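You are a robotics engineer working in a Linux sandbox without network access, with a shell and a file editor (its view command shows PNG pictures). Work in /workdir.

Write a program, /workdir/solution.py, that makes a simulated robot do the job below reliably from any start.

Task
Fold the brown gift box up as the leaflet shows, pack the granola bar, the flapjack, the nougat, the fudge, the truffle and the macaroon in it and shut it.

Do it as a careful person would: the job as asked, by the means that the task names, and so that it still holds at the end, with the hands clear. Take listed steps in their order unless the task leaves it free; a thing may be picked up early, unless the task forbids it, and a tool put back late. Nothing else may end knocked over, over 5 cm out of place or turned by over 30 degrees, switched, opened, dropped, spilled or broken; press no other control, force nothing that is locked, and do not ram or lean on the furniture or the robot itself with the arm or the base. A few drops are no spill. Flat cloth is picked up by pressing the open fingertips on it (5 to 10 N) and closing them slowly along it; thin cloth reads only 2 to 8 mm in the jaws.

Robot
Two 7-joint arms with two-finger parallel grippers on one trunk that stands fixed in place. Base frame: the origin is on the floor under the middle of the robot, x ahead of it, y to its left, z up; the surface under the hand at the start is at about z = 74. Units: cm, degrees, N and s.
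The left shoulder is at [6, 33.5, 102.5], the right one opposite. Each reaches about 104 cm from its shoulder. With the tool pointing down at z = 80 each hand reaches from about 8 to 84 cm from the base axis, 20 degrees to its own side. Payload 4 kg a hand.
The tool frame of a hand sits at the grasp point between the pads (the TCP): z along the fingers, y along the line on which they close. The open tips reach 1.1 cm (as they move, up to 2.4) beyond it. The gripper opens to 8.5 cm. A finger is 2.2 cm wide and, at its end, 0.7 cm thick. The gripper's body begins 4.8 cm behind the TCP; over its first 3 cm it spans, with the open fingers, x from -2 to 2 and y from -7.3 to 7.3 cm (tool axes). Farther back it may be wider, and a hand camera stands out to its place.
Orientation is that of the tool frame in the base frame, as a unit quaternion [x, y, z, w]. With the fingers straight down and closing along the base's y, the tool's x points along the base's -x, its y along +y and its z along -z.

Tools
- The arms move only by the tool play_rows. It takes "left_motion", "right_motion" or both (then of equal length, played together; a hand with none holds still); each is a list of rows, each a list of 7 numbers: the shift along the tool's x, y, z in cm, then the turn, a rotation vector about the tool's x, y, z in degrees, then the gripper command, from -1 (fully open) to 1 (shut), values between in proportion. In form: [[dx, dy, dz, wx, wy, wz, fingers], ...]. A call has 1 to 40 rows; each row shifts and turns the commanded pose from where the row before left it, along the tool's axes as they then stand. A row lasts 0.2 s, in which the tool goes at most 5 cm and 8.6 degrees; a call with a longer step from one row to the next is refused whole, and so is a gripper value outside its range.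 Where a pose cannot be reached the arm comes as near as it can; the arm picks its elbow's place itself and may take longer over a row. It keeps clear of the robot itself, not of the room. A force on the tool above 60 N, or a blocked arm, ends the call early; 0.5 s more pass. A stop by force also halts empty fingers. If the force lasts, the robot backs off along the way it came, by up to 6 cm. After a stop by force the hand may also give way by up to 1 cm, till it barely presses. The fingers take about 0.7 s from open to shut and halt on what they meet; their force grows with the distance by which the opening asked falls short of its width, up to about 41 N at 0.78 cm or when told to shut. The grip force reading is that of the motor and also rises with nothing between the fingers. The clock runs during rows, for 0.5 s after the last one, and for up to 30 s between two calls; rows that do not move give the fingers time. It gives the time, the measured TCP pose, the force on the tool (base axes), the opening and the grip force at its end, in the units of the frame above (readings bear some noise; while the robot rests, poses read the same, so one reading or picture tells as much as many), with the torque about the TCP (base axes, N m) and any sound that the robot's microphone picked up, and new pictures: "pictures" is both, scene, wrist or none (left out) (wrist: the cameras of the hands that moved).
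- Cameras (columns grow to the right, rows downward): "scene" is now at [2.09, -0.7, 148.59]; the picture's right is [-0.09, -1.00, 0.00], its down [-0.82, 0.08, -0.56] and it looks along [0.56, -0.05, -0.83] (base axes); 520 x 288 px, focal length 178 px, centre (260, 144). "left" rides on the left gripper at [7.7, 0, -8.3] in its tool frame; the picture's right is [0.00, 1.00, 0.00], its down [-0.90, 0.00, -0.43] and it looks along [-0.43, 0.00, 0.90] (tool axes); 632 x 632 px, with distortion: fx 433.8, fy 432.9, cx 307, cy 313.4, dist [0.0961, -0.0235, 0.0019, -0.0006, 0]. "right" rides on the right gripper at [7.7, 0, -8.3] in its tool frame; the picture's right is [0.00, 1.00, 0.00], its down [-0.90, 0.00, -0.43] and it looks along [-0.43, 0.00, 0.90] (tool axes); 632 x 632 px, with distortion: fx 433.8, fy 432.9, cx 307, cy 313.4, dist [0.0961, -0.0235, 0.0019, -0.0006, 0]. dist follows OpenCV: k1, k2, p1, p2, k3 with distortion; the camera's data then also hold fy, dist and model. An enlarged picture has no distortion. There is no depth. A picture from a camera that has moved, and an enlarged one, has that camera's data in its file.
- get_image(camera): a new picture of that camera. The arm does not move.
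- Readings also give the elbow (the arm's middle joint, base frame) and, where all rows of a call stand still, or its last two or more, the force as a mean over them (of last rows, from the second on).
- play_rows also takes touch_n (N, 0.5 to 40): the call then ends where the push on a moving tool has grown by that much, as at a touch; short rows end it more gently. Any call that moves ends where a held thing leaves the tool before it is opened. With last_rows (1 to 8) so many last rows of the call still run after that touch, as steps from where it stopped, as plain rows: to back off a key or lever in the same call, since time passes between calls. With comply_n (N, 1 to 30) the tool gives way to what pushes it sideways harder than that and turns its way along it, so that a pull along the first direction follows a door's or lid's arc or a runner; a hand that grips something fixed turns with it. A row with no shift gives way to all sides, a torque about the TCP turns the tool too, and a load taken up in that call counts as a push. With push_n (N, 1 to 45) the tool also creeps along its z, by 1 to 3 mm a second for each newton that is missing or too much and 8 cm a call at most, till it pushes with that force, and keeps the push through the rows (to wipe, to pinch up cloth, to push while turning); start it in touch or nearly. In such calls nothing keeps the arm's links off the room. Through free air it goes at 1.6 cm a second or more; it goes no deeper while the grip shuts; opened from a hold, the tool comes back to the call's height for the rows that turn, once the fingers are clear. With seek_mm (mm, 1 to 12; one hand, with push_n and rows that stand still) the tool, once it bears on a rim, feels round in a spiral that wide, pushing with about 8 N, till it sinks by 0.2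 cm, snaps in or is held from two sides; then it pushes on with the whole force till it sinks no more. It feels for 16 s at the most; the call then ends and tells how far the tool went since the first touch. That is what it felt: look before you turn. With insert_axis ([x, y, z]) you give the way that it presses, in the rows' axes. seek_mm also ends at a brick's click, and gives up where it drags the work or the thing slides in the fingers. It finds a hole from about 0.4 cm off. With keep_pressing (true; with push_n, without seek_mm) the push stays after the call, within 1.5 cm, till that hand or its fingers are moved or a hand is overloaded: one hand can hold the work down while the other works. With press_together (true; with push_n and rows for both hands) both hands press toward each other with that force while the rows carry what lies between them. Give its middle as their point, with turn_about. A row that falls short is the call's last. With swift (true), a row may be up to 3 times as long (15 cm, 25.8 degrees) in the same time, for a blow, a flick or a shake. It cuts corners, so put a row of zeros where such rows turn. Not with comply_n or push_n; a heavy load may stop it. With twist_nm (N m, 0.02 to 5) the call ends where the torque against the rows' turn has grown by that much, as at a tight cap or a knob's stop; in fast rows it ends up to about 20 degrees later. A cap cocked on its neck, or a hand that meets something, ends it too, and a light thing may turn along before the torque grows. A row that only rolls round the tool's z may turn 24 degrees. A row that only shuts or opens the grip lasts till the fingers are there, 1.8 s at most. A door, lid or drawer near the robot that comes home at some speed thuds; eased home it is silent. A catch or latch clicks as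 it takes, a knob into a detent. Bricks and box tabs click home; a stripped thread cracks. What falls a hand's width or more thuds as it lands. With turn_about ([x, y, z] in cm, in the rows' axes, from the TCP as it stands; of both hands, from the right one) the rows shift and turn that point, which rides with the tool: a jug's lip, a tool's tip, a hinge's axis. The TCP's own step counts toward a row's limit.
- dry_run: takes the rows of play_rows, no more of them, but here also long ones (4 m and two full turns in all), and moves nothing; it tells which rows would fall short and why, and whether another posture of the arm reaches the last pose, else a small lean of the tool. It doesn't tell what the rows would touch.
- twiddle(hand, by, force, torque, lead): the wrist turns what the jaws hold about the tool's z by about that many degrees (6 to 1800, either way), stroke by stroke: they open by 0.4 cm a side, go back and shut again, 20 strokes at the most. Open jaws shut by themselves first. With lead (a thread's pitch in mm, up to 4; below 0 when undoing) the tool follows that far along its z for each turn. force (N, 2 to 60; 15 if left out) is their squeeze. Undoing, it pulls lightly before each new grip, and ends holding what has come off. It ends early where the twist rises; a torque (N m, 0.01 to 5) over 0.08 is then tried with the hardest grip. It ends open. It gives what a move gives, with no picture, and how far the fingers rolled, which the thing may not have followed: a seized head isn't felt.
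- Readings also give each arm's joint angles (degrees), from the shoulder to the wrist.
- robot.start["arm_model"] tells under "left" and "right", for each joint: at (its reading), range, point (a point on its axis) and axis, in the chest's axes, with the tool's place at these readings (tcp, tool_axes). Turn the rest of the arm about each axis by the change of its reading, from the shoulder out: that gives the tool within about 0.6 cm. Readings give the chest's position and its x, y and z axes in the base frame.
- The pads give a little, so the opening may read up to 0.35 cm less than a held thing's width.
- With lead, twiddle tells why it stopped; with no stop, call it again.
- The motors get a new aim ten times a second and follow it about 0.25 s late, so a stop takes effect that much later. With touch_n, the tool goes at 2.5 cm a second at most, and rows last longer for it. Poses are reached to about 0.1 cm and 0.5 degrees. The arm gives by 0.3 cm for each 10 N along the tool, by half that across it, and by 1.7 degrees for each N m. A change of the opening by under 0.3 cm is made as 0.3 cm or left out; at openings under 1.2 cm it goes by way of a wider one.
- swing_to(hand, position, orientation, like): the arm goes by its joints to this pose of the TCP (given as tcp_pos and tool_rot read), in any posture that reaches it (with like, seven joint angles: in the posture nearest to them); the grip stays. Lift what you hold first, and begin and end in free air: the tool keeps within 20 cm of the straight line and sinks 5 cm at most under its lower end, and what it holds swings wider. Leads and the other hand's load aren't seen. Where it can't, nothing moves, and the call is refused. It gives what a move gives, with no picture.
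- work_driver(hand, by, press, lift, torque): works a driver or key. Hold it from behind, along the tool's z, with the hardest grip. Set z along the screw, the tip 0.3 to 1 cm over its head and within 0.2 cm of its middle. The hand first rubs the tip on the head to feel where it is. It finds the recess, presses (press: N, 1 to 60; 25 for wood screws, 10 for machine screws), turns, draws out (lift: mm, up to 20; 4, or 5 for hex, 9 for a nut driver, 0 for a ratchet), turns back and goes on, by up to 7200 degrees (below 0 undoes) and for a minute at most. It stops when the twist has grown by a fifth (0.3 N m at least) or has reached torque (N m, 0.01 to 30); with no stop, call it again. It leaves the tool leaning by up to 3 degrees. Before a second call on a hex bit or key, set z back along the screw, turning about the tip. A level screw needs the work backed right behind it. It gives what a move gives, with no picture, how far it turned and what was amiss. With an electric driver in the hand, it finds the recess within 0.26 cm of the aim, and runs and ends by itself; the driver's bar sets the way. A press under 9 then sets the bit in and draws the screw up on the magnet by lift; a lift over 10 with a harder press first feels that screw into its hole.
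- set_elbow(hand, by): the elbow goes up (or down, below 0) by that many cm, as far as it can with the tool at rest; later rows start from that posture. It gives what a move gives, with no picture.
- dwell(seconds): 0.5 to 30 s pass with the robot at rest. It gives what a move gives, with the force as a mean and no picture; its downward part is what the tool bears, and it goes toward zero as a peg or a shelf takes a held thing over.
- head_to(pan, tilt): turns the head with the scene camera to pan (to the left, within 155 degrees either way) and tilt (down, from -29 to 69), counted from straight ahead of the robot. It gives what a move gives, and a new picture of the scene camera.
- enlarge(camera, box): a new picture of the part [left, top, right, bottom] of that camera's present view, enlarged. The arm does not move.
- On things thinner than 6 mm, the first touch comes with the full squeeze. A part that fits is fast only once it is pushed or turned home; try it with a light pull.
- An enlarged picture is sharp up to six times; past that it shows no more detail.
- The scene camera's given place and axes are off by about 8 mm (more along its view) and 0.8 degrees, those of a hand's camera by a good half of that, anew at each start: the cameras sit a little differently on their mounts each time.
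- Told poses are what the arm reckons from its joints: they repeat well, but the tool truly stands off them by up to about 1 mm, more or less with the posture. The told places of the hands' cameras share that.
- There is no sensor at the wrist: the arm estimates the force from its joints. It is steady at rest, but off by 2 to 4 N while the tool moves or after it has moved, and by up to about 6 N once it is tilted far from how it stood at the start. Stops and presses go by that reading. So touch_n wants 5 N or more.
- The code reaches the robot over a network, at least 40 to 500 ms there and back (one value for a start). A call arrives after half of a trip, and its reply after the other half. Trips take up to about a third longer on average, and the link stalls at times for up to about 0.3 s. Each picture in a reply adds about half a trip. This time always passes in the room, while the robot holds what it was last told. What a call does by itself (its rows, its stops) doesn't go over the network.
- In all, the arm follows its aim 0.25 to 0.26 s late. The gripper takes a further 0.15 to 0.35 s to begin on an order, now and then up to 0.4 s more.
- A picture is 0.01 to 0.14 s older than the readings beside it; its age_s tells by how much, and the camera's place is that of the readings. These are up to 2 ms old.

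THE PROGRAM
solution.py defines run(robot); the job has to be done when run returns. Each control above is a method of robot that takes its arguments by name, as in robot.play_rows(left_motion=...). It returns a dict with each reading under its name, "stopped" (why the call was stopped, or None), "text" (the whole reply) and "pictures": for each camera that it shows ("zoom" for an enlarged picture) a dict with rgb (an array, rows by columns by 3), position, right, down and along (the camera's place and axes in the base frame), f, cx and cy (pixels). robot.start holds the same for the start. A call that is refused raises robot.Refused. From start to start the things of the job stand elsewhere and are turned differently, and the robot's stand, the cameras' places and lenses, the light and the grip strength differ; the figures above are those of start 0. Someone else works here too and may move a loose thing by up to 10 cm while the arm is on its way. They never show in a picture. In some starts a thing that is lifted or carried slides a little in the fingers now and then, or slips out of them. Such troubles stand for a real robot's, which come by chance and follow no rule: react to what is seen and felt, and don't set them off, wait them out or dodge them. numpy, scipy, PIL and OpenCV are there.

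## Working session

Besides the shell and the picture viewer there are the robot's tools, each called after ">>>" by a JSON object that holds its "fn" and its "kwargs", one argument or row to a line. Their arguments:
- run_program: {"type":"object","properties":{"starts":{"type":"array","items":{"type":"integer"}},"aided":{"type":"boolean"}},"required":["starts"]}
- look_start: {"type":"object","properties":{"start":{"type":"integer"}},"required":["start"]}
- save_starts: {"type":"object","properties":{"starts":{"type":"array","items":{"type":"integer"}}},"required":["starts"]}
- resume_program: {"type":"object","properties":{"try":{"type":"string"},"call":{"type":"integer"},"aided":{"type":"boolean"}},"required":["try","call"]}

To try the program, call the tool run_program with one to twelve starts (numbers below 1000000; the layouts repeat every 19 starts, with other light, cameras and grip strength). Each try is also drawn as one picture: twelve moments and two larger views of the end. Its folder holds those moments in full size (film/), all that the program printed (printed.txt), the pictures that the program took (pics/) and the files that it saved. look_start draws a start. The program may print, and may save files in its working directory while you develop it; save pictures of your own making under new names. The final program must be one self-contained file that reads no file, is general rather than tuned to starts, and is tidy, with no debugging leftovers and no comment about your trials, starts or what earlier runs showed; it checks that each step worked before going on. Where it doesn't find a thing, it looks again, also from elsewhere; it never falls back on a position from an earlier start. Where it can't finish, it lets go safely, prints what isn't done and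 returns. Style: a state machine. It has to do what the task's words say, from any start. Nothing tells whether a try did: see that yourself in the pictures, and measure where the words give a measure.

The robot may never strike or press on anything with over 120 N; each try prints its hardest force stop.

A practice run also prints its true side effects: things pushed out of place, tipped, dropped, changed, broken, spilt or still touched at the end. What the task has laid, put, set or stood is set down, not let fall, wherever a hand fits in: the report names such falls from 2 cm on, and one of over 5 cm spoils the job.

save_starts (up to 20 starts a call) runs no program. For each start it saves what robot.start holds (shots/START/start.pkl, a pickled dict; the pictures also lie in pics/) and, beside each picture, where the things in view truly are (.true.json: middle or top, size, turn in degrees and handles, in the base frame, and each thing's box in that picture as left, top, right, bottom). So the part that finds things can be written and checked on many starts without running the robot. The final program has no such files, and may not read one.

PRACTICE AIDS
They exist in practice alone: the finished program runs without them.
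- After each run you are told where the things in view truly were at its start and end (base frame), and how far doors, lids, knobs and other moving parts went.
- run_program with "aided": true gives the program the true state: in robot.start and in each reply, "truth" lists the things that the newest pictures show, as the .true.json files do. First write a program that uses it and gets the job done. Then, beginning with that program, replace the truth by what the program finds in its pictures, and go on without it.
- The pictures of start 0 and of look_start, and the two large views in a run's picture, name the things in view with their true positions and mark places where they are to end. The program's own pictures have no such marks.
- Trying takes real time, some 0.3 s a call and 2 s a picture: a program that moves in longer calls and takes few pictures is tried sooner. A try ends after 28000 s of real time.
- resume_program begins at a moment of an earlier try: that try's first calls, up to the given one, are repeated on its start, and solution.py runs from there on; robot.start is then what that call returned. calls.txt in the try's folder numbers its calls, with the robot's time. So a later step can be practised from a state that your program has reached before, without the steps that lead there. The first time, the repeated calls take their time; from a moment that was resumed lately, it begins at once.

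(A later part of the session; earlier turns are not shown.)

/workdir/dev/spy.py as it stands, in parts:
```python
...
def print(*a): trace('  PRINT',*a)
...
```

View /workdir/tmp/ends_072.png

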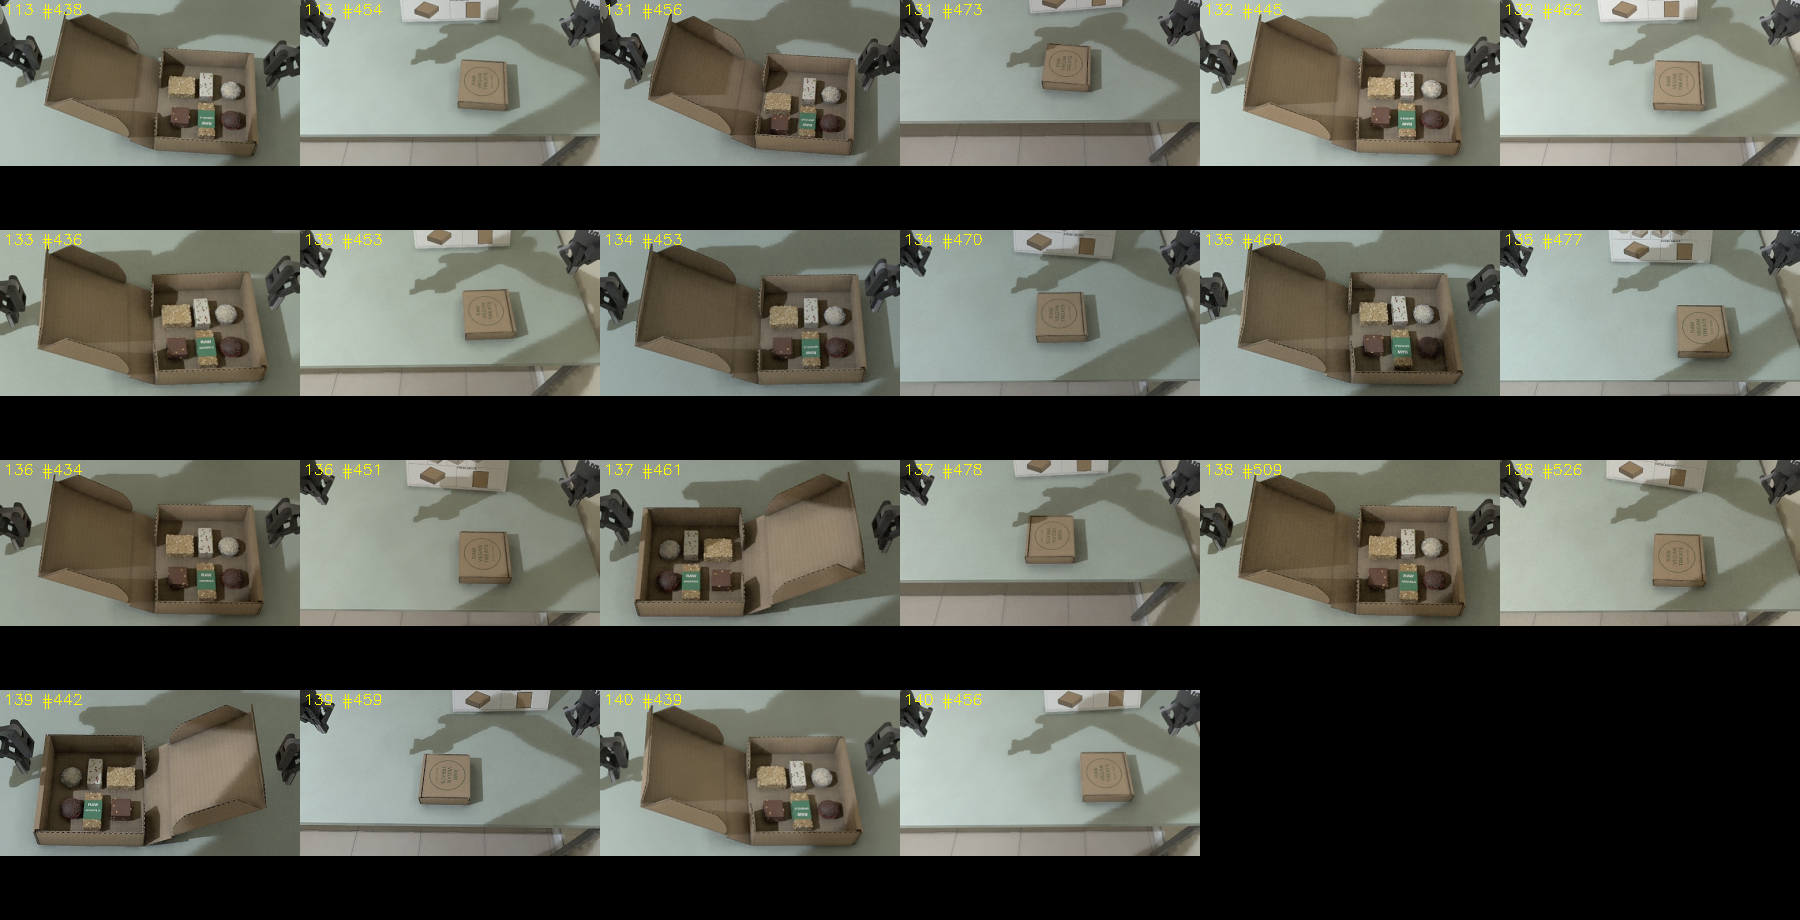

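```bash
cd /workdir && cmp solution.py tmp/solution_071.py && echo same && wc -l solution.py sol/*.py && ls runs | tail -30 && cat runs/072_start140/printed.txt | tail -40
```

```text
same
  1607 solution.py
    96 sol/a_geometry.py
   208 sol/b_arms.py
    79 sol/c_blank.py
   108 sol/d_view.py
   151 sol/e_boxfit.py
    67 sol/f_sweets.py
   179 sol/g_eyes.py
   331 sol/h_folding.py
   207 sol/i_packing.py
   181 sol/k_job.py
  3214 total
069_start80
070_start113
070_start117
070_start74
070_start81
070_start83
070_start86
071_start119
071_start120
071_start121
071_start122
071_start123
071_start124
071_start125
071_start126
071_start127
071_start128
071_start129
071_start130
072_start113
072_start131
072_start132
072_start133
072_start134
072_start135
072_start136
072_start137
072_start138
072_start139
072_start140
The box is folded, packed and shut.
```

```bash
cd /workdir; cat sol/i_packing.py sol/f_sweets.py
```

```text
# ---------------------------------------------------------------------------------- packing

class Grip(namedtuple("Grip", "hand width camera lean spare")):
    """A way to hold a sweet, with the camera's side in the sweet's frame and the jaws' spare opening."""

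    def pose(self, place, floor=0.0):
        along = leaning(self.camera, self.lean)
        tip = Z * (floor + 1.1 + 0.012 * abs(self.lean)) + 0.65 * along
        return place.pose(tip, self.width - 0.5, self.camera, along)

    def opened(self, place, floor=0.0):
        return self.pose(place, floor)._replace(gap=min(self.width + self.spare, FULL_GAP))


def grips_for(sweet):
    turns = range(0, 360, 30 if sweet.cupped else 90)
    return [Grip(hand, sweet.size[turn % 180 == 0] - 0.1 * sweet.cupped, heading(turn), lean, spare)
            for hand, turn, lean, spare in product(HANDS, turns, (0, -10, 10, -20, 20, -32, 32), (2.4, 1.3))]


class Packer(Worker):
    """The moves that take the sweets into the box, in a grip too light to crush them."""

    MOST_STRAIN = 3.5
    # Spots in the box frame that the head camera sees badly or not at all.
    BLIND_SPOTS = ((0, 0), (17, 18), (17, -4), (4, 36), (4, -22))

    def __init__(self, arms, scene):
        super().__init__(arms, scene)
        self.grasps = Counter()

    def obstacles(self, name):
        """Points on everything that the hand and this sweet have to keep clear of."""
        scene = self.scene
        wall = TABLE.world([(x, scene.right_edge, z) for x in range(30, 90, 3) for z in range(1, 40, 3)])
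        points = np.vstack([scene.box.world(scene.box_points()), scene.leaflet + Z, wall, *scene.bodies(name)])
        return points[points[:, 2] > TABLE_HEIGHT + CARD]

    @staticmethod
    def strain(hand, pose, tree):
        """What speaks against a pose: the reach, the wrist's roll, the other arm, and things in the way."""
        reach = np.linalg.norm(wrist_of(pose) - SHOULDER[hand])
        roll = abs(lean_and_roll(hand, pose)[1] - azimuth(pose.pos - SHOULDER[hand]))
        crossing = -pose.pos[1] * np.sign(SHOULDER[hand][1])
        balls = hand_balls(pose)
        clearance = np.min(tree.query(balls[:, :3])[0] - balls[:, 3])
        return (0.01 * reach + 2 * out_of_reach(hand, pose, 1) + 0.003 * roll + 0.08 * max(0, roll - 110)
                + 0.2 * max(0, crossing - 12) + 0.3 * max(0, 1 - clearance) + 5 * max(0, -clearance))

    def choose(self, name, spots, floor):
        """The easiest grip for taking a sweet to one of the spots in the box frame, and that spot; or None."""
        tree = cKDTree(self.obstacles(name))
        plans = [(self.MOST_STRAIN, None)]
        for grip in grips_for(SWEETS[name]):
            cost = 0.02 * abs(grip.lean) + 0.3 * (2.4 - grip.spare)
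            cost += self.strain(grip.hand, grip.opened(self.scene.sweets[name]), tree)
            for spot in spots if cost < self.MOST_STRAIN - 0.5 else ():
                release = grip._replace(spare=0.8).opened(self.scene.box.at(*spot), floor)
                plans.append((cost + self.strain(grip.hand, release, tree), (grip, spot)))
        return min(plans, key=lambda plan: plan[0])[1]

    def free_spots(self, name, spots, margin):
        """Those of the spots in the box frame at which the sweet would touch nothing."""
        points = self.obstacles(name)
        tree, body = cKDTree(points[points[:, 2] < TABLE_HEIGHT + WALL, :2]), body_of(SWEETS[name])
        return [spot for spot in spots if tree.query(self.scene.box.at(*spot).world(body)[:, :2])[0].min() > margin]

    def plan_packing(self, name):
        """A grip, and the free spot nearest to the sweet's slot at which it can be set down; or None."""
        sweet = SWEETS[name]
        shifts = sorted(product(sweep(-10, 10, 0.5), sweep(-10, 10, 0.5), [0]), key=np.linalg.norm)
        spots = self.free_spots(name, [spot for spot in np.add(sweet.slot, shifts) if np.abs(spot[:2]).max() < 5.5], 0.45)
        for spot in spots[:3] + spots[3::6]:
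            plan = self.choose(name, [spot + (0, 0, turn) for turn in like_turns(sweet)], CARD)
            if plan:
                return plan
        return None

    def look_down(self, point):
        """The view of the nearer hand from above a point of the table."""
        hand = next((hand for hand in HANDS if self.arms.aim[hand] is not Arms.HOME[hand]), HANDS[int(point[1] < -5)])
        pose = TABLE.pose((min(point[0] - 4.5, 66), point[1], 16), FULL_GAP)
        self.go(hand, raised(pose, self.clear_height(hand, pose)))
        return self.scene.hand_view(hand)

    def search(self, name):
        """Looks for a sweet with the head, then with the hands' cameras."""
        scene = self.scene
        points = scene.find_sweets(scene.unpacked()) + [scene.box.world((x, y, 0)) for x, y in self.BLIND_SPOTS]
        while name not in scene.sweets:
            if not points:
                raise Setback("it is nowhere to be seen")
            point = np.clip(points.pop(0), (30, scene.right_edge + 16, 0), (90, 60, TABLE_HEIGHT))
            scene.find_stray(self.look_down(point), name, point)
            self.withdraw()

    def pack(self, name):
        scene = self.scene
        self.search(name)
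        plan = self.plan_packing(name)
        if not plan:
            return self.make_way(name)
        self.transfer(name, *plan, CARD)
        scene.packed[name] = plan[1]
        scene.check_packed(self.look_down(scene.box.origin))

    def make_way(self, name):
        """Moves a sweet that cannot be packed as it lies, or else a neighbour of it, to a handy place."""
        places = self.scene.sweets
        handy = sorted(product(range(3, 28, 4), range(-26, 12, 4), [90]), key=lambda spot: np.hypot(*spot[:2]))
        for other in sorted(places, key=lambda other: np.linalg.norm(places[other].origin - places[name].origin)):
            spots = self.free_spots(other, [spot for spot in handy if np.abs(spot[:2]).max() > 12], 4)[:4]
            plan = self.choose(other, [np.add(spot, (0, 0, turn)) for spot in spots for turn in range(0, 360, 90)], 0)
            if plan:
                return self.transfer(other, *plan, 0)
        raise Setback("there is no room for the fingers")

    def count_contents(self):
        """Takes those sweets off the list that do not show in the box but do on the table."""
        scene = self.scene
        missing = scene.check_packed(self.look_down(scene.box.origin))
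        self.withdraw()
        scene.find_sweets(missing)
        for name in scene.sweets:
            del scene.packed[name]
        if scene.sweets:
            raise Setback("a sweet is no longer in the box")

    def transfer(self, name, grip, spot, floor):
        """Takes a sweet to a spot in the box frame, or else back to where it lay."""
        arms, hand = self.arms, grip.hand
        self.pick_up(name, grip)
        origin = arms.aim[hand]

        def goal():
            return grip.pose(self.scene.box.at(*spot), floor)._replace(gap=origin.gap)

        try:
            self.carry(name, hand, goal())
            self.scene.confirm()
            if arms.feel_down(hand, goal(), carrying=True) > 1.4:
                raise Setback("something is in the way")
            if not self.holds(name, hand):
                raise Setback("it slipped out of the fingers")
        except Setback:
            if self.holds(name, hand):
                arms.move(hand, arms.route(hand, raised(origin, 6), self.clear_height(hand, origin)), step=2)
                arms.feel_down(hand, origin)
            raise
        finally:
            arms.set_gap(hand, grip.width + 0.8)
            arms.move(hand, [raised(arms.aim[hand], 3), raised(arms.aim[hand], 12)], step=1.5)

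    def pick_up(self, name, grip):
        arms, scene, hand, sweet = self.arms, self.scene, grip.hand, SWEETS[name]
        planned = scene.sweets[name]
        self.go(hand, raised(grip.opened(planned), 3.4))
        arms.wait(0.5)
        view = scene.hand_view(hand)
        place, score = fit_sweet(view, sweet, scene.things_in(view), planned, 2)
        turn = min((wrap(place.yaw + by - planned.yaw) for by in like_turns(sweet)), key=abs)
        if score < 0.4 or abs(turn) > 15 or np.linalg.norm(place.origin - planned.origin) > 1.2:
            raise Setback("it has been moved")
        grasp = grip.opened(Frame(*place.origin[:2], planned.yaw + turn))
        if arms.feel_down(hand, grasp) > 0.6:
            raise Setback("a finger came down on something")
        with suppress(Setback):
            if self.close_on(name, grip):
                return
        arms.set_gap(hand, grasp.gap)
        raise Setback("the fingers closed on nothing")

    def close_on(self, name, grip):
        """Closes the fingers on a sweet. Gives False if they feel that it is not there."""
        arms = self.arms
        self.grasps[name] += 1
        if SWEETS[name].soft and self.grasps[name] <= 3:
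            # Less than a millimetre under its width, the jaws hold it with a touch too light to feel.
            arms.set_gap(grip.hand, grip.width - 0.08)
            return True
        for squeeze in (0.5, 0.82):
            arms.set_gap(grip.hand, grip.width - squeeze)
            if arms.holds(grip.hand):
                return True
        return False

    def holds(self, name, hand):
        """Whether the sweet is between the fingers, by feel or else by sight."""
        return self.arms.holds(hand) or (SWEETS[name].soft and self.scene.shows_in_hand(name, hand))

    def carry(self, name, hand, end):
        """Takes the sweet past the lid to above a pose, never higher than it and the hand need to be."""
        box, start = self.scene.box, self.arms.aim[hand]
        x, y, z = box.local(start.pos)
        gate = end._replace(pos=box.world((min(x, 15), np.clip(y, -14, 2), z)))
        poses = [start, *in_steps(start, [*glide(hand, start, gate), end], 1.5)]
        points = self.obstacles(name)
        radius = np.hypot(*SWEETS[name].size[:2]) / 2 + 1
        lifts = []
        for pose in poses:
            balls = np.vstack([hand_balls(pose), (*tip_of(pose) + Z * (radius - 0.8), radius)])
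            below = np.linalg.norm(points[:, None, :2] - balls[:, :2], axis=2) < balls[:, 3]
            lifts.append(max(1.2, np.max(below * (points[:, None, 2] + balls[:, 3] - balls[:, 2] + 0.8))))
        path = [shifted(pose, Z * lift) for pose, lift in zip(poses, ndimage.maximum_filter1d(lifts, 3))]
        self.arms.move(hand, path, step=2, carrying=True)


# ---------------------------------------------------------------------------------- the sweets
# A sweet's own x axis runs across its width. Its slot is x, y and that axis's turn in the box frame.
# The two bars go in first, since the fingers that set them down need the room of the other slots.

Sweet = namedtuple("Sweet", "size cupped shade slot soft", defaults=[False])
SWEETS = {
    "granola bar": Sweet((2.8, 6.2, 1.7), False, "banded", (-3.4, -0.2, 90)),
    "nougat": Sweet((2.4, 5.0, 2.0), False, "pale", (3.6, -0.3, 90)),
    "flapjack": Sweet((3.6, 4.6, 1.8), False, "golden", (2.9, 4.1, 0)),
    "fudge": Sweet((3.2, 3.2, 2.0), False, "dark", (-2.95, 4.3, 0), soft=True),
    "truffle": Sweet((3.5, 3.5, 2.2), True, "dark", (-2.95, -4.3, 0)),
    "macaroon": Sweet((3.5, 3.5, 2.2), True, "pale", (2.95, -4.3, 0)),
}


def body_of(sweet):
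    """Points whose hull is the sweet as it lies."""
    if sweet.cupped:
        rings = ((0.38, 0), (0.5, 0.65), (0.33, 0.93), (0.1, 1))
        return np.array([r * heading(angle) + z * Z for angle in range(0, 360, 20) for r, z in rings]) * sweet.size
    grid = np.array(list(product(sweep(-0.5, 0.5, 0.17), sweep(-0.5, 0.5, 0.13), (-0.5, 0.5))))
    return grid * np.subtract(sweet.size, 0.12) + Z * sweet.size[2] / 2


def like_turns(sweet):
    """The turns after which a sweet looks the same."""
    return range(0, 360, 30 if sweet.cupped else 90 if sweet.size[0] == sweet.size[1] else 180)


def shade_mask(view, shade):
    red, yellow, light = view.red, view.yellow, view.light
    golden = (red > 0.08) & (red < 0.27) & (yellow > 0.2)
    return {"golden": golden,
            "banded": golden | (red < -0.15),
            "dark": (red > 0.21) & (light < -0.5),
            "pale": (red > 0.055) & (red < 0.18) & (yellow < 0.25) & (light > -1.2)}[shade]


def grown(mask, pixels):
    return cv2.distanceTransform(np.uint8(mask == 0), cv2.DIST_L2, 3) <= pixels


def fit_sweet(view, sweet, things, guess, reach):
    """Where near a guess the sweet fits a mask of things best, and how well, up to 1."""
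    scale, body = view.pixels_per_cm(guess.origin), [body_of(sweet)]
    tinted = cv2.GaussianBlur(np.float32(shade_mask(view, sweet.shade) & things), (0, 0), 0.2 * scale) > 0.5
    own = ~grown(~grown(things & grown(tinted, 0.35 * scale), 0.3 * scale), 0.3 * scale)
    evidence = np.where(own, 1.0, np.where(view.open, -1.0, 0.0))
    coarse, fine = ([0], [0]) if sweet.cupped else (range(-90, 90, 9), sweep(-12, 12, 1.5))
    place, _ = view.match(evidence, guess, body, reach, coarse, 0.15)
    place, _ = view.match(cv2.GaussianBlur(evidence, (0, 0), 0.1 * scale), place, body, 0.5, fine, 0.05)

    inside = view.silhouette(place, body) > 0
    area = max(inside.sum(), 0.8 * np.prod(sweet.size[:2]) * scale ** 2)
    if (np.sum(inside & (view.red < -0.15)) > 0.15 * area) != (sweet.shade == "banded"):
        return place, 0.0
    return place, (evidence[inside].sum() - np.sum(own & ~inside & grown(inside, scale))) / area


def name_sweets(view, names, things, guess, reach):
    """Those of the sweets that show near a guess, each as (score, name, place); a thing is what fits it best."""
    fits = [(score, name, place) for name in names
            for place, score in [fit_sweet(view, SWEETS[name], things, guess, reach)] if score > 0.6]
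    return [(score, name, place) for score, name, place in fits
            if not any(better > score and np.linalg.norm(other.origin - place.origin) < 2 for better, _, other in fits)]
```

```bash
cd /workdir && ls runs/072_start140 && wc -l runs/072_start140/calls.txt && sed -n '280,400p' runs/072_start140/calls.txt | cut -c1-200; cat dev/gr
```

```text
calls.txt
film
film.png
pics
printed.txt
solution.py
410 runs/072_start140/calls.txt
280 559.8 s get_image
281 562.0 s play_rows
282 564.5 s play_rows
283 572.4 s play_rows
284 572.6 s enlarge
285 574.2 s play_rows
286 575.7 s play_rows
287 578.0 s play_rows
288 579.9 s play_rows
289 580.1 s get_image
290 582.5 s play_rows
291 582.7 s enlarge
292 583.0 s enlarge
293 583.5 s enlarge
294 584.1 s enlarge
295 584.5 s enlarge
296 584.9 s enlarge
297 587.8 s play_rows
298 589.0 s dwell
299 589.1 s get_image
300 591.4 s play_rows
301 593.2 s play_rows
302 597.9 s play_rows
303 598.0 s enlarge
304 601.7 s play_rows
305 603.4 s play_rows
306 605.5 s play_rows
307 607.5 s play_rows
308 607.7 s get_image
309 610.0 s play_rows
310 610.1 s enlarge
311 610.5 s enlarge
312 610.9 s enlarge
313 611.2 s enlarge
314 611.6 s enlarge
315 612.0 s enlarge
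316 615.4 s play_rows
317 616.5 s dwell
318 616.7 s get_image
319 619.0 s play_rows
320 621.3 s play_rows
321 628.0 s play_rows
322 628.2 s enlarge
323 631.5 s play_rows
324 633.1 s play_rows
325 635.4 s play_rows
326 638.9 s play_rows
327 639.1 s get_image
328 642.8 s play_rows
329 643.0 s enlarge
330 643.3 s enlarge
331 643.8 s enlarge
332 644.1 s enlarge
333 647.1 s play_rows
334 648.3 s dwell
335 648.4 s get_image
336 650.7 s play_rows
337 652.8 s play_rows
338 660.5 s play_rows
339 660.7 s enlarge
340 662.9 s play_rows
341 664.6 s play_rows
342 666.9 s play_rows
343 670.4 s play_rows
344 670.6 s get_image
345 672.9 s play_rows
346 673.1 s enlarge
347 673.4 s enlarge
348 673.8 s enlarge
349 674.1 s enlarge
350 677.1 s play_rows
351 678.3 s dwell
352 678.5 s get_image
353 680.7 s play_rows
354 682.6 s play_rows
355 689.1 s play_rows
356 689.3 s enlarge
357 693.4 s play_rows
358 695.1 s play_rows
359 697.4 s play_rows
360 700.8 s play_rows
361 701.0 s get_image
362 703.4 s play_rows
363 703.6 s enlarge
364 703.9 s enlarge
365 704.4 s enlarge
366 707.9 s play_rows
367 709.1 s dwell
368 709.3 s get_image
369 711.5 s play_rows
370 713.8 s play_rows
371 718.1 s play_rows
372 718.3 s enlarge
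373 722.2 s play_rows
374 723.9 s play_rows
375 726.1 s play_rows
376 728.8 s play_rows
377 729.0 s get_image
378 731.5 s play_rows
379 733.1 s swing_to
380 733.3 s enlarge
381 733.6 s enlarge
382 736.0 s play_rows
383 736.1 s get_image
384 738.5 s play_rows
385 738.7 s enlarge
386 739.1 s enlarge
387 741.7 s play_rows
388 741.9 s enlarge
389 742.9 s play_rows
390 744.8 s play_rows
391 745.0 s enlarge
392 746.4 s play_rows
393 747.3 s play_rows
394 750.4 s play_rows
395 756.2 s play_rows
396 759.9 s dwell
397 762.4 s play_rows
398 764.2 s play_rows
399 767.7 s play_rows
400 769.6 s play_rows
#!/bin/bash
cat > /workdir/solution.py <<F
def run(robot):
    t=robot.start['time_s']; out=[robot.start['right_opening']]
    for w in $1:
        r=robot.dwell(seconds=.5) if w==0 else robot.play_rows(right_motion=[[0,0,0,0,0,0,1-2*w/8.5]]*3)
        if w<3.1: out.append(f"{w}:{r['right_opening']}/{r['right_finger_force']:.0f}({r['time_s']-t:.1f})"+'S'*bool(r['stopped']))
        t=r['time_s']
    print(*out)
F
```

```bash
cd /workdir && cat sol/b_arms.py
```

```text
# ---------------------------------------------------------------------------------- the arms

Pose = namedtuple("Pose", "pos rot gap")
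FULL_GAP = 8.5
PAD_HALF_WIDTH, PAD_THICKNESS = 1.1, 0.65
SHOULDER = {"left": np.array([6.0, 33.5, 102.5]), "right": np.array([6.0, -33.5, 102.5])}
HAND_LENGTH = 30.95
WRIST_NEAREST, WRIST_FARTHEST = 24.0, 71.0


def tip_length(gap):
    """How far the finger tips reach beyond the TCP at an opening."""
    return float(np.interp(gap, [1, 2.5, 4, 5, 6, 7, 8, 8.5], [2.4, 2.35, 2.2, 2.05, 1.87, 1.62, 1.29, 1.1]))


def tip_of(pose):
    return pose.pos + pose.rot[:, 2] * tip_length(pose.gap)


def wrist_of(pose):
    return pose.pos - pose.rot[:, 2] * HAND_LENGTH


def out_of_reach(hand, pose, margin):
    """By how much the wrist is too far from its shoulder or too near to it."""
    reach = np.linalg.norm(wrist_of(pose) - SHOULDER[hand])
    return max(0, reach + margin - WRIST_FARTHEST, WRIST_NEAREST + margin - reach)


def shifted(pose, by):
    return pose._replace(pos=pose.pos + by)


def height_of(pose):
    return tip_of(pose)[2] - TABLE_HEIGHT


def raised(pose, height):
    """The pose with its tips at least that high over the table."""
    return shifted(pose, Z * max(0.0, height - height_of(pose)))


def leaning(toward, degrees):
    """Direction of the fingers of a hand whose wrist leans that far toward a level direction."""
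    c, s = cos_sin(degrees)
    return -c * Z - s * unit(toward)


def hand_balls(pose):
    """Balls (x, y, z, radius) that together hold the fingers, the gripper and its camera."""
    half = pose.gap / 2
    finger = [(half + 0.6, 0.9, 1.0), (half + 0.8, 2.8, 1.2), (half + 1.6, 5.6, 1.7), (4 + 0.3 * half, 8.6, 2.2)]
    balls = np.array([(0, side * y, -back, radius) for y, back, radius in finger for side in (-1, 1)]
                     + [(-1, 0, -13, 4.5), (8.3, 0, -12.6, 3.2), (1, 0, -19, 6), (0, 0, -26, 5), (0, 0, -33, 5.5)])
    return np.c_[tip_of(pose) + balls[:, :3] @ pose.rot.T, balls[:, 3]]


def lean_and_roll(hand, pose):
    """Splits an orientation into a lean and the camera's bearing, counted away from the shoulder."""
    z = pose.rot[:, 2]
    axis = np.cross(-Z, z)
    lean = axis / max(np.linalg.norm(axis), 1e-9) * np.degrees(np.arccos(np.clip(-z[2], -1, 1)))
    outward = azimuth(pose.pos - SHOULDER[hand])
    return lean, outward + wrap(azimuth(rotation(-lean) @ pose.rot[:, 0]) - outward)


def glide(hand, start, end):
    """Poses from start to end that roll the way the wrist's range allows."""
    (lean0, roll0), (lean1, roll1) = lean_and_roll(hand, start), lean_and_roll(hand, end)
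    poses = []
    for t in np.linspace(0, 1, 2 + int(abs(roll1 - roll0) // 60))[1:]:
        camera = heading(roll0 + t * (roll1 - roll0))
        upright = np.column_stack([camera, np.cross(-Z, camera), -Z])
        rot = rotation(lean0 + t * (lean1 - lean0)) @ upright
        poses.append(Pose(start.pos + t * (end.pos - start.pos), rot, end.gap))
    return poses


def in_steps(start, path, step):
    """The path cut into steps that fit into one row each."""
    poses = []
    for end in path:
        spin = rotation_vector(start.rot.T @ end.rot)
        count = int(max(1, np.ceil(np.linalg.norm(end.pos - start.pos) / step), np.ceil(np.linalg.norm(spin) / 8.4)))
        for t in np.arange(1, count + 1) / count:
            poses.append(Pose(start.pos + t * (end.pos - start.pos), start.rot @ rotation(spin * t), end.gap))
        start = end
    return poses


def row_between(old, new):
    grip = np.clip(1 - 2 * new.gap / FULL_GAP, -1, 1)
    return [float(v) for v in (*(old.rot.T @ (new.pos - old.pos)), *rotation_vector(old.rot.T @ new.rot), grip)]


class Arms:
    """Plays paths of poses on the robot and keeps the commanded poses and the last readings."""

    # Out of the head camera's way, with the elbows turned in, away from anything beside the robot.
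    HOME = {"left": TABLE.pose((45, 38, 24)), "right": TABLE.pose((45, -31, 24))}
    POSTURE = {"left": [15, 14, 29, 99, -8, 68, 14], "right": [50, 20, 62, 100, -18, 71, 16]}

    def __init__(self, robot):
        self.robot, self.reading = robot, robot.start
        self.aim = {hand: self.measured(hand) for hand in HANDS}
        self.clicks = 0

    def measured(self, hand):
        rot = Rotation.from_quat(self.reading[hand + "_tool_rot"]).as_matrix()
        gap = float(np.clip(self.reading[hand + "_opening"], 0, FULL_GAP))
        return Pose(np.array(self.reading[hand + "_tcp_pos"], float), rot, gap)

    def lag(self, hand):
        """How far the hand is held back from its aim."""
        return self.measured(hand).pos - self.aim[hand].pos

    def holds(self, hand):
        """Whether something keeps the fingers from the opening asked."""
        return self.measured(hand).gap > self.aim[hand].gap and self.reading[hand + "_finger_force"] > 1

    def balls(self, hand):
        """Balls that hold the hand and its forearm."""
        pose = self.measured(hand)
        forearm = np.linspace(wrist_of(pose), self.reading[hand + "_elbow"], 9)
        return np.vstack([hand_balls(pose), np.c_[forearm, np.full(9, 5.0)]])

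    def play(self, paths, step=4.5, rest=0, carrying=False, **stops):
        """Moves the hands together along their paths and rests for some rows at the end."""
        poses = {hand: in_steps(self.aim[hand], path, step) + path[-1:] * rest for hand, path in paths.items()}
        count = min(40, max(map(len, poses.values())))
        sent = {hand: [self.aim[hand], *(path + path[-1:] * count)[:count]] for hand, path in poses.items()}
        motions = {hand + "_motion": list(map(row_between, path, path[1:])) for hand, path in sent.items()}
        self._call(self.robot.play_rows, **motions, **stops)
        self.aim.update({hand: path[-1] for hand, path in sent.items()})

        stop = self.reading["stopped"] or ""
        slack = [hand for hand in HANDS if f"({hand} hand)" in stop or self._fell_short(hand)]
        for hand in slack:
            poses.setdefault(hand, [self.aim[hand]])
            self.aim[hand] = self.measured(hand)._replace(gap=self.aim[hand].gap)
        if "left the tool" in stop:
            if carrying and not all(map(self.holds, paths)):
                raise Setback("it slipped out of the fingers")
            # Card that springs off a finger ends a call too; the path simply goes on.
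            row = re.search(r"row (\d+)", stop)
            count = max(1, int(row[1])) if row else count
        elif "as much as was asked" in stop:
            return
        elif stop or slack:
            raise Setback(stop or f"the {slack[0]} hand cannot get there")

        ahead = {hand: path[count:] or path[-1:] for hand, path in poses.items() if path[count:] or hand in slack}
        if ahead:
            self.play(ahead, 4.9, carrying=carrying, **stops)

    def move(self, hand, path, **options):
        self.play({hand: path}, **options)

    def feel_down(self, hand, goal, **options):
        """Lowers the hand onto a pose, or till it touches something. Gives how far it stayed above."""
        self.move(hand, [raised(goal, height_of(self.aim[hand])), goal], step=0.45, touch_n=8, **options)
        return self.measured(hand).pos[2] - goal.pos[2]

    def set_gap(self, hand, gap):
        self.move(hand, [self.aim[hand]._replace(gap=min(gap, FULL_GAP))], rest=2)

    def route(self, hand, goal, height):
        """A path up to a height of the tips, over to above the goal and down onto it."""
        up = raised(self.aim[hand], height)
        return [up, *glide(hand, up, raised(goal, height)), goal]

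    def go_home(self, heights):
        away = [hand for hand in heights if self.aim[hand] is not self.HOME[hand]]
        if away:
            self.play({hand: self.route(hand, self.HOME[hand], heights[hand]) for hand in away})
        for hand in away:
            drift = np.subtract(self.reading[hand + "_joint angles"], self.POSTURE[hand])
            if np.abs(drift).max() > 12 or np.linalg.norm(self.lag(hand)) > 0.2:
                self.swing_home(hand)
            self.aim[hand] = self.HOME[hand]

    def swing_home(self, hand):
        home = self.HOME[hand]
        self._call(self.robot.swing_to, hand=hand, position=home.pos.tolist(), like=self.POSTURE[hand],
                   orientation=Rotation.from_matrix(home.rot).as_quat().tolist())
        if self.reading["stopped"]:
            self.aim[hand] = self.measured(hand)
            raise Setback(self.reading["stopped"])
        self.aim[hand] = home._replace(gap=self.aim[hand].gap)

    def wait(self, seconds):
        self._call(self.robot.dwell, seconds=seconds)

    def _call(self, control, **arguments):
        try:
            self.reading = control(**arguments)
        except self.robot.Refused as refusal:
            raise Setback(f"the move was refused ({refusal})") from refusal
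        self.clicks += sum(line.count("click") for line in self.reading["text"].splitlines() if line.startswith("heard"))

    def _fell_short(self, hand):
        """Whether the robot has given up the aim, rather than being held back from it by a load."""
        twist = np.linalg.norm(rotation_vector(self.aim[hand].rot.T @ self.measured(hand).rot))
        load = np.linalg.norm(self.reading[hand + "_wrist_force"])
        return (hand + " hand out of reach" in self.reading["text"]
                or np.linalg.norm(self.lag(hand)) > 0.5 + 0.09 * load or twist > 1.5 + 0.2 * load)
```

```bash
cd /workdir && cat > solution.py <<'F'
def run(robot):
    s=robot.start
    for h in ('left','right'):
        print(h,s[h+'_tcp_pos'],s[h+'_tool_rot'],s[h+'_opening'],s[h+'_finger_force'])
    print(s['text'][:600])
F
```

```text
(no output)
```

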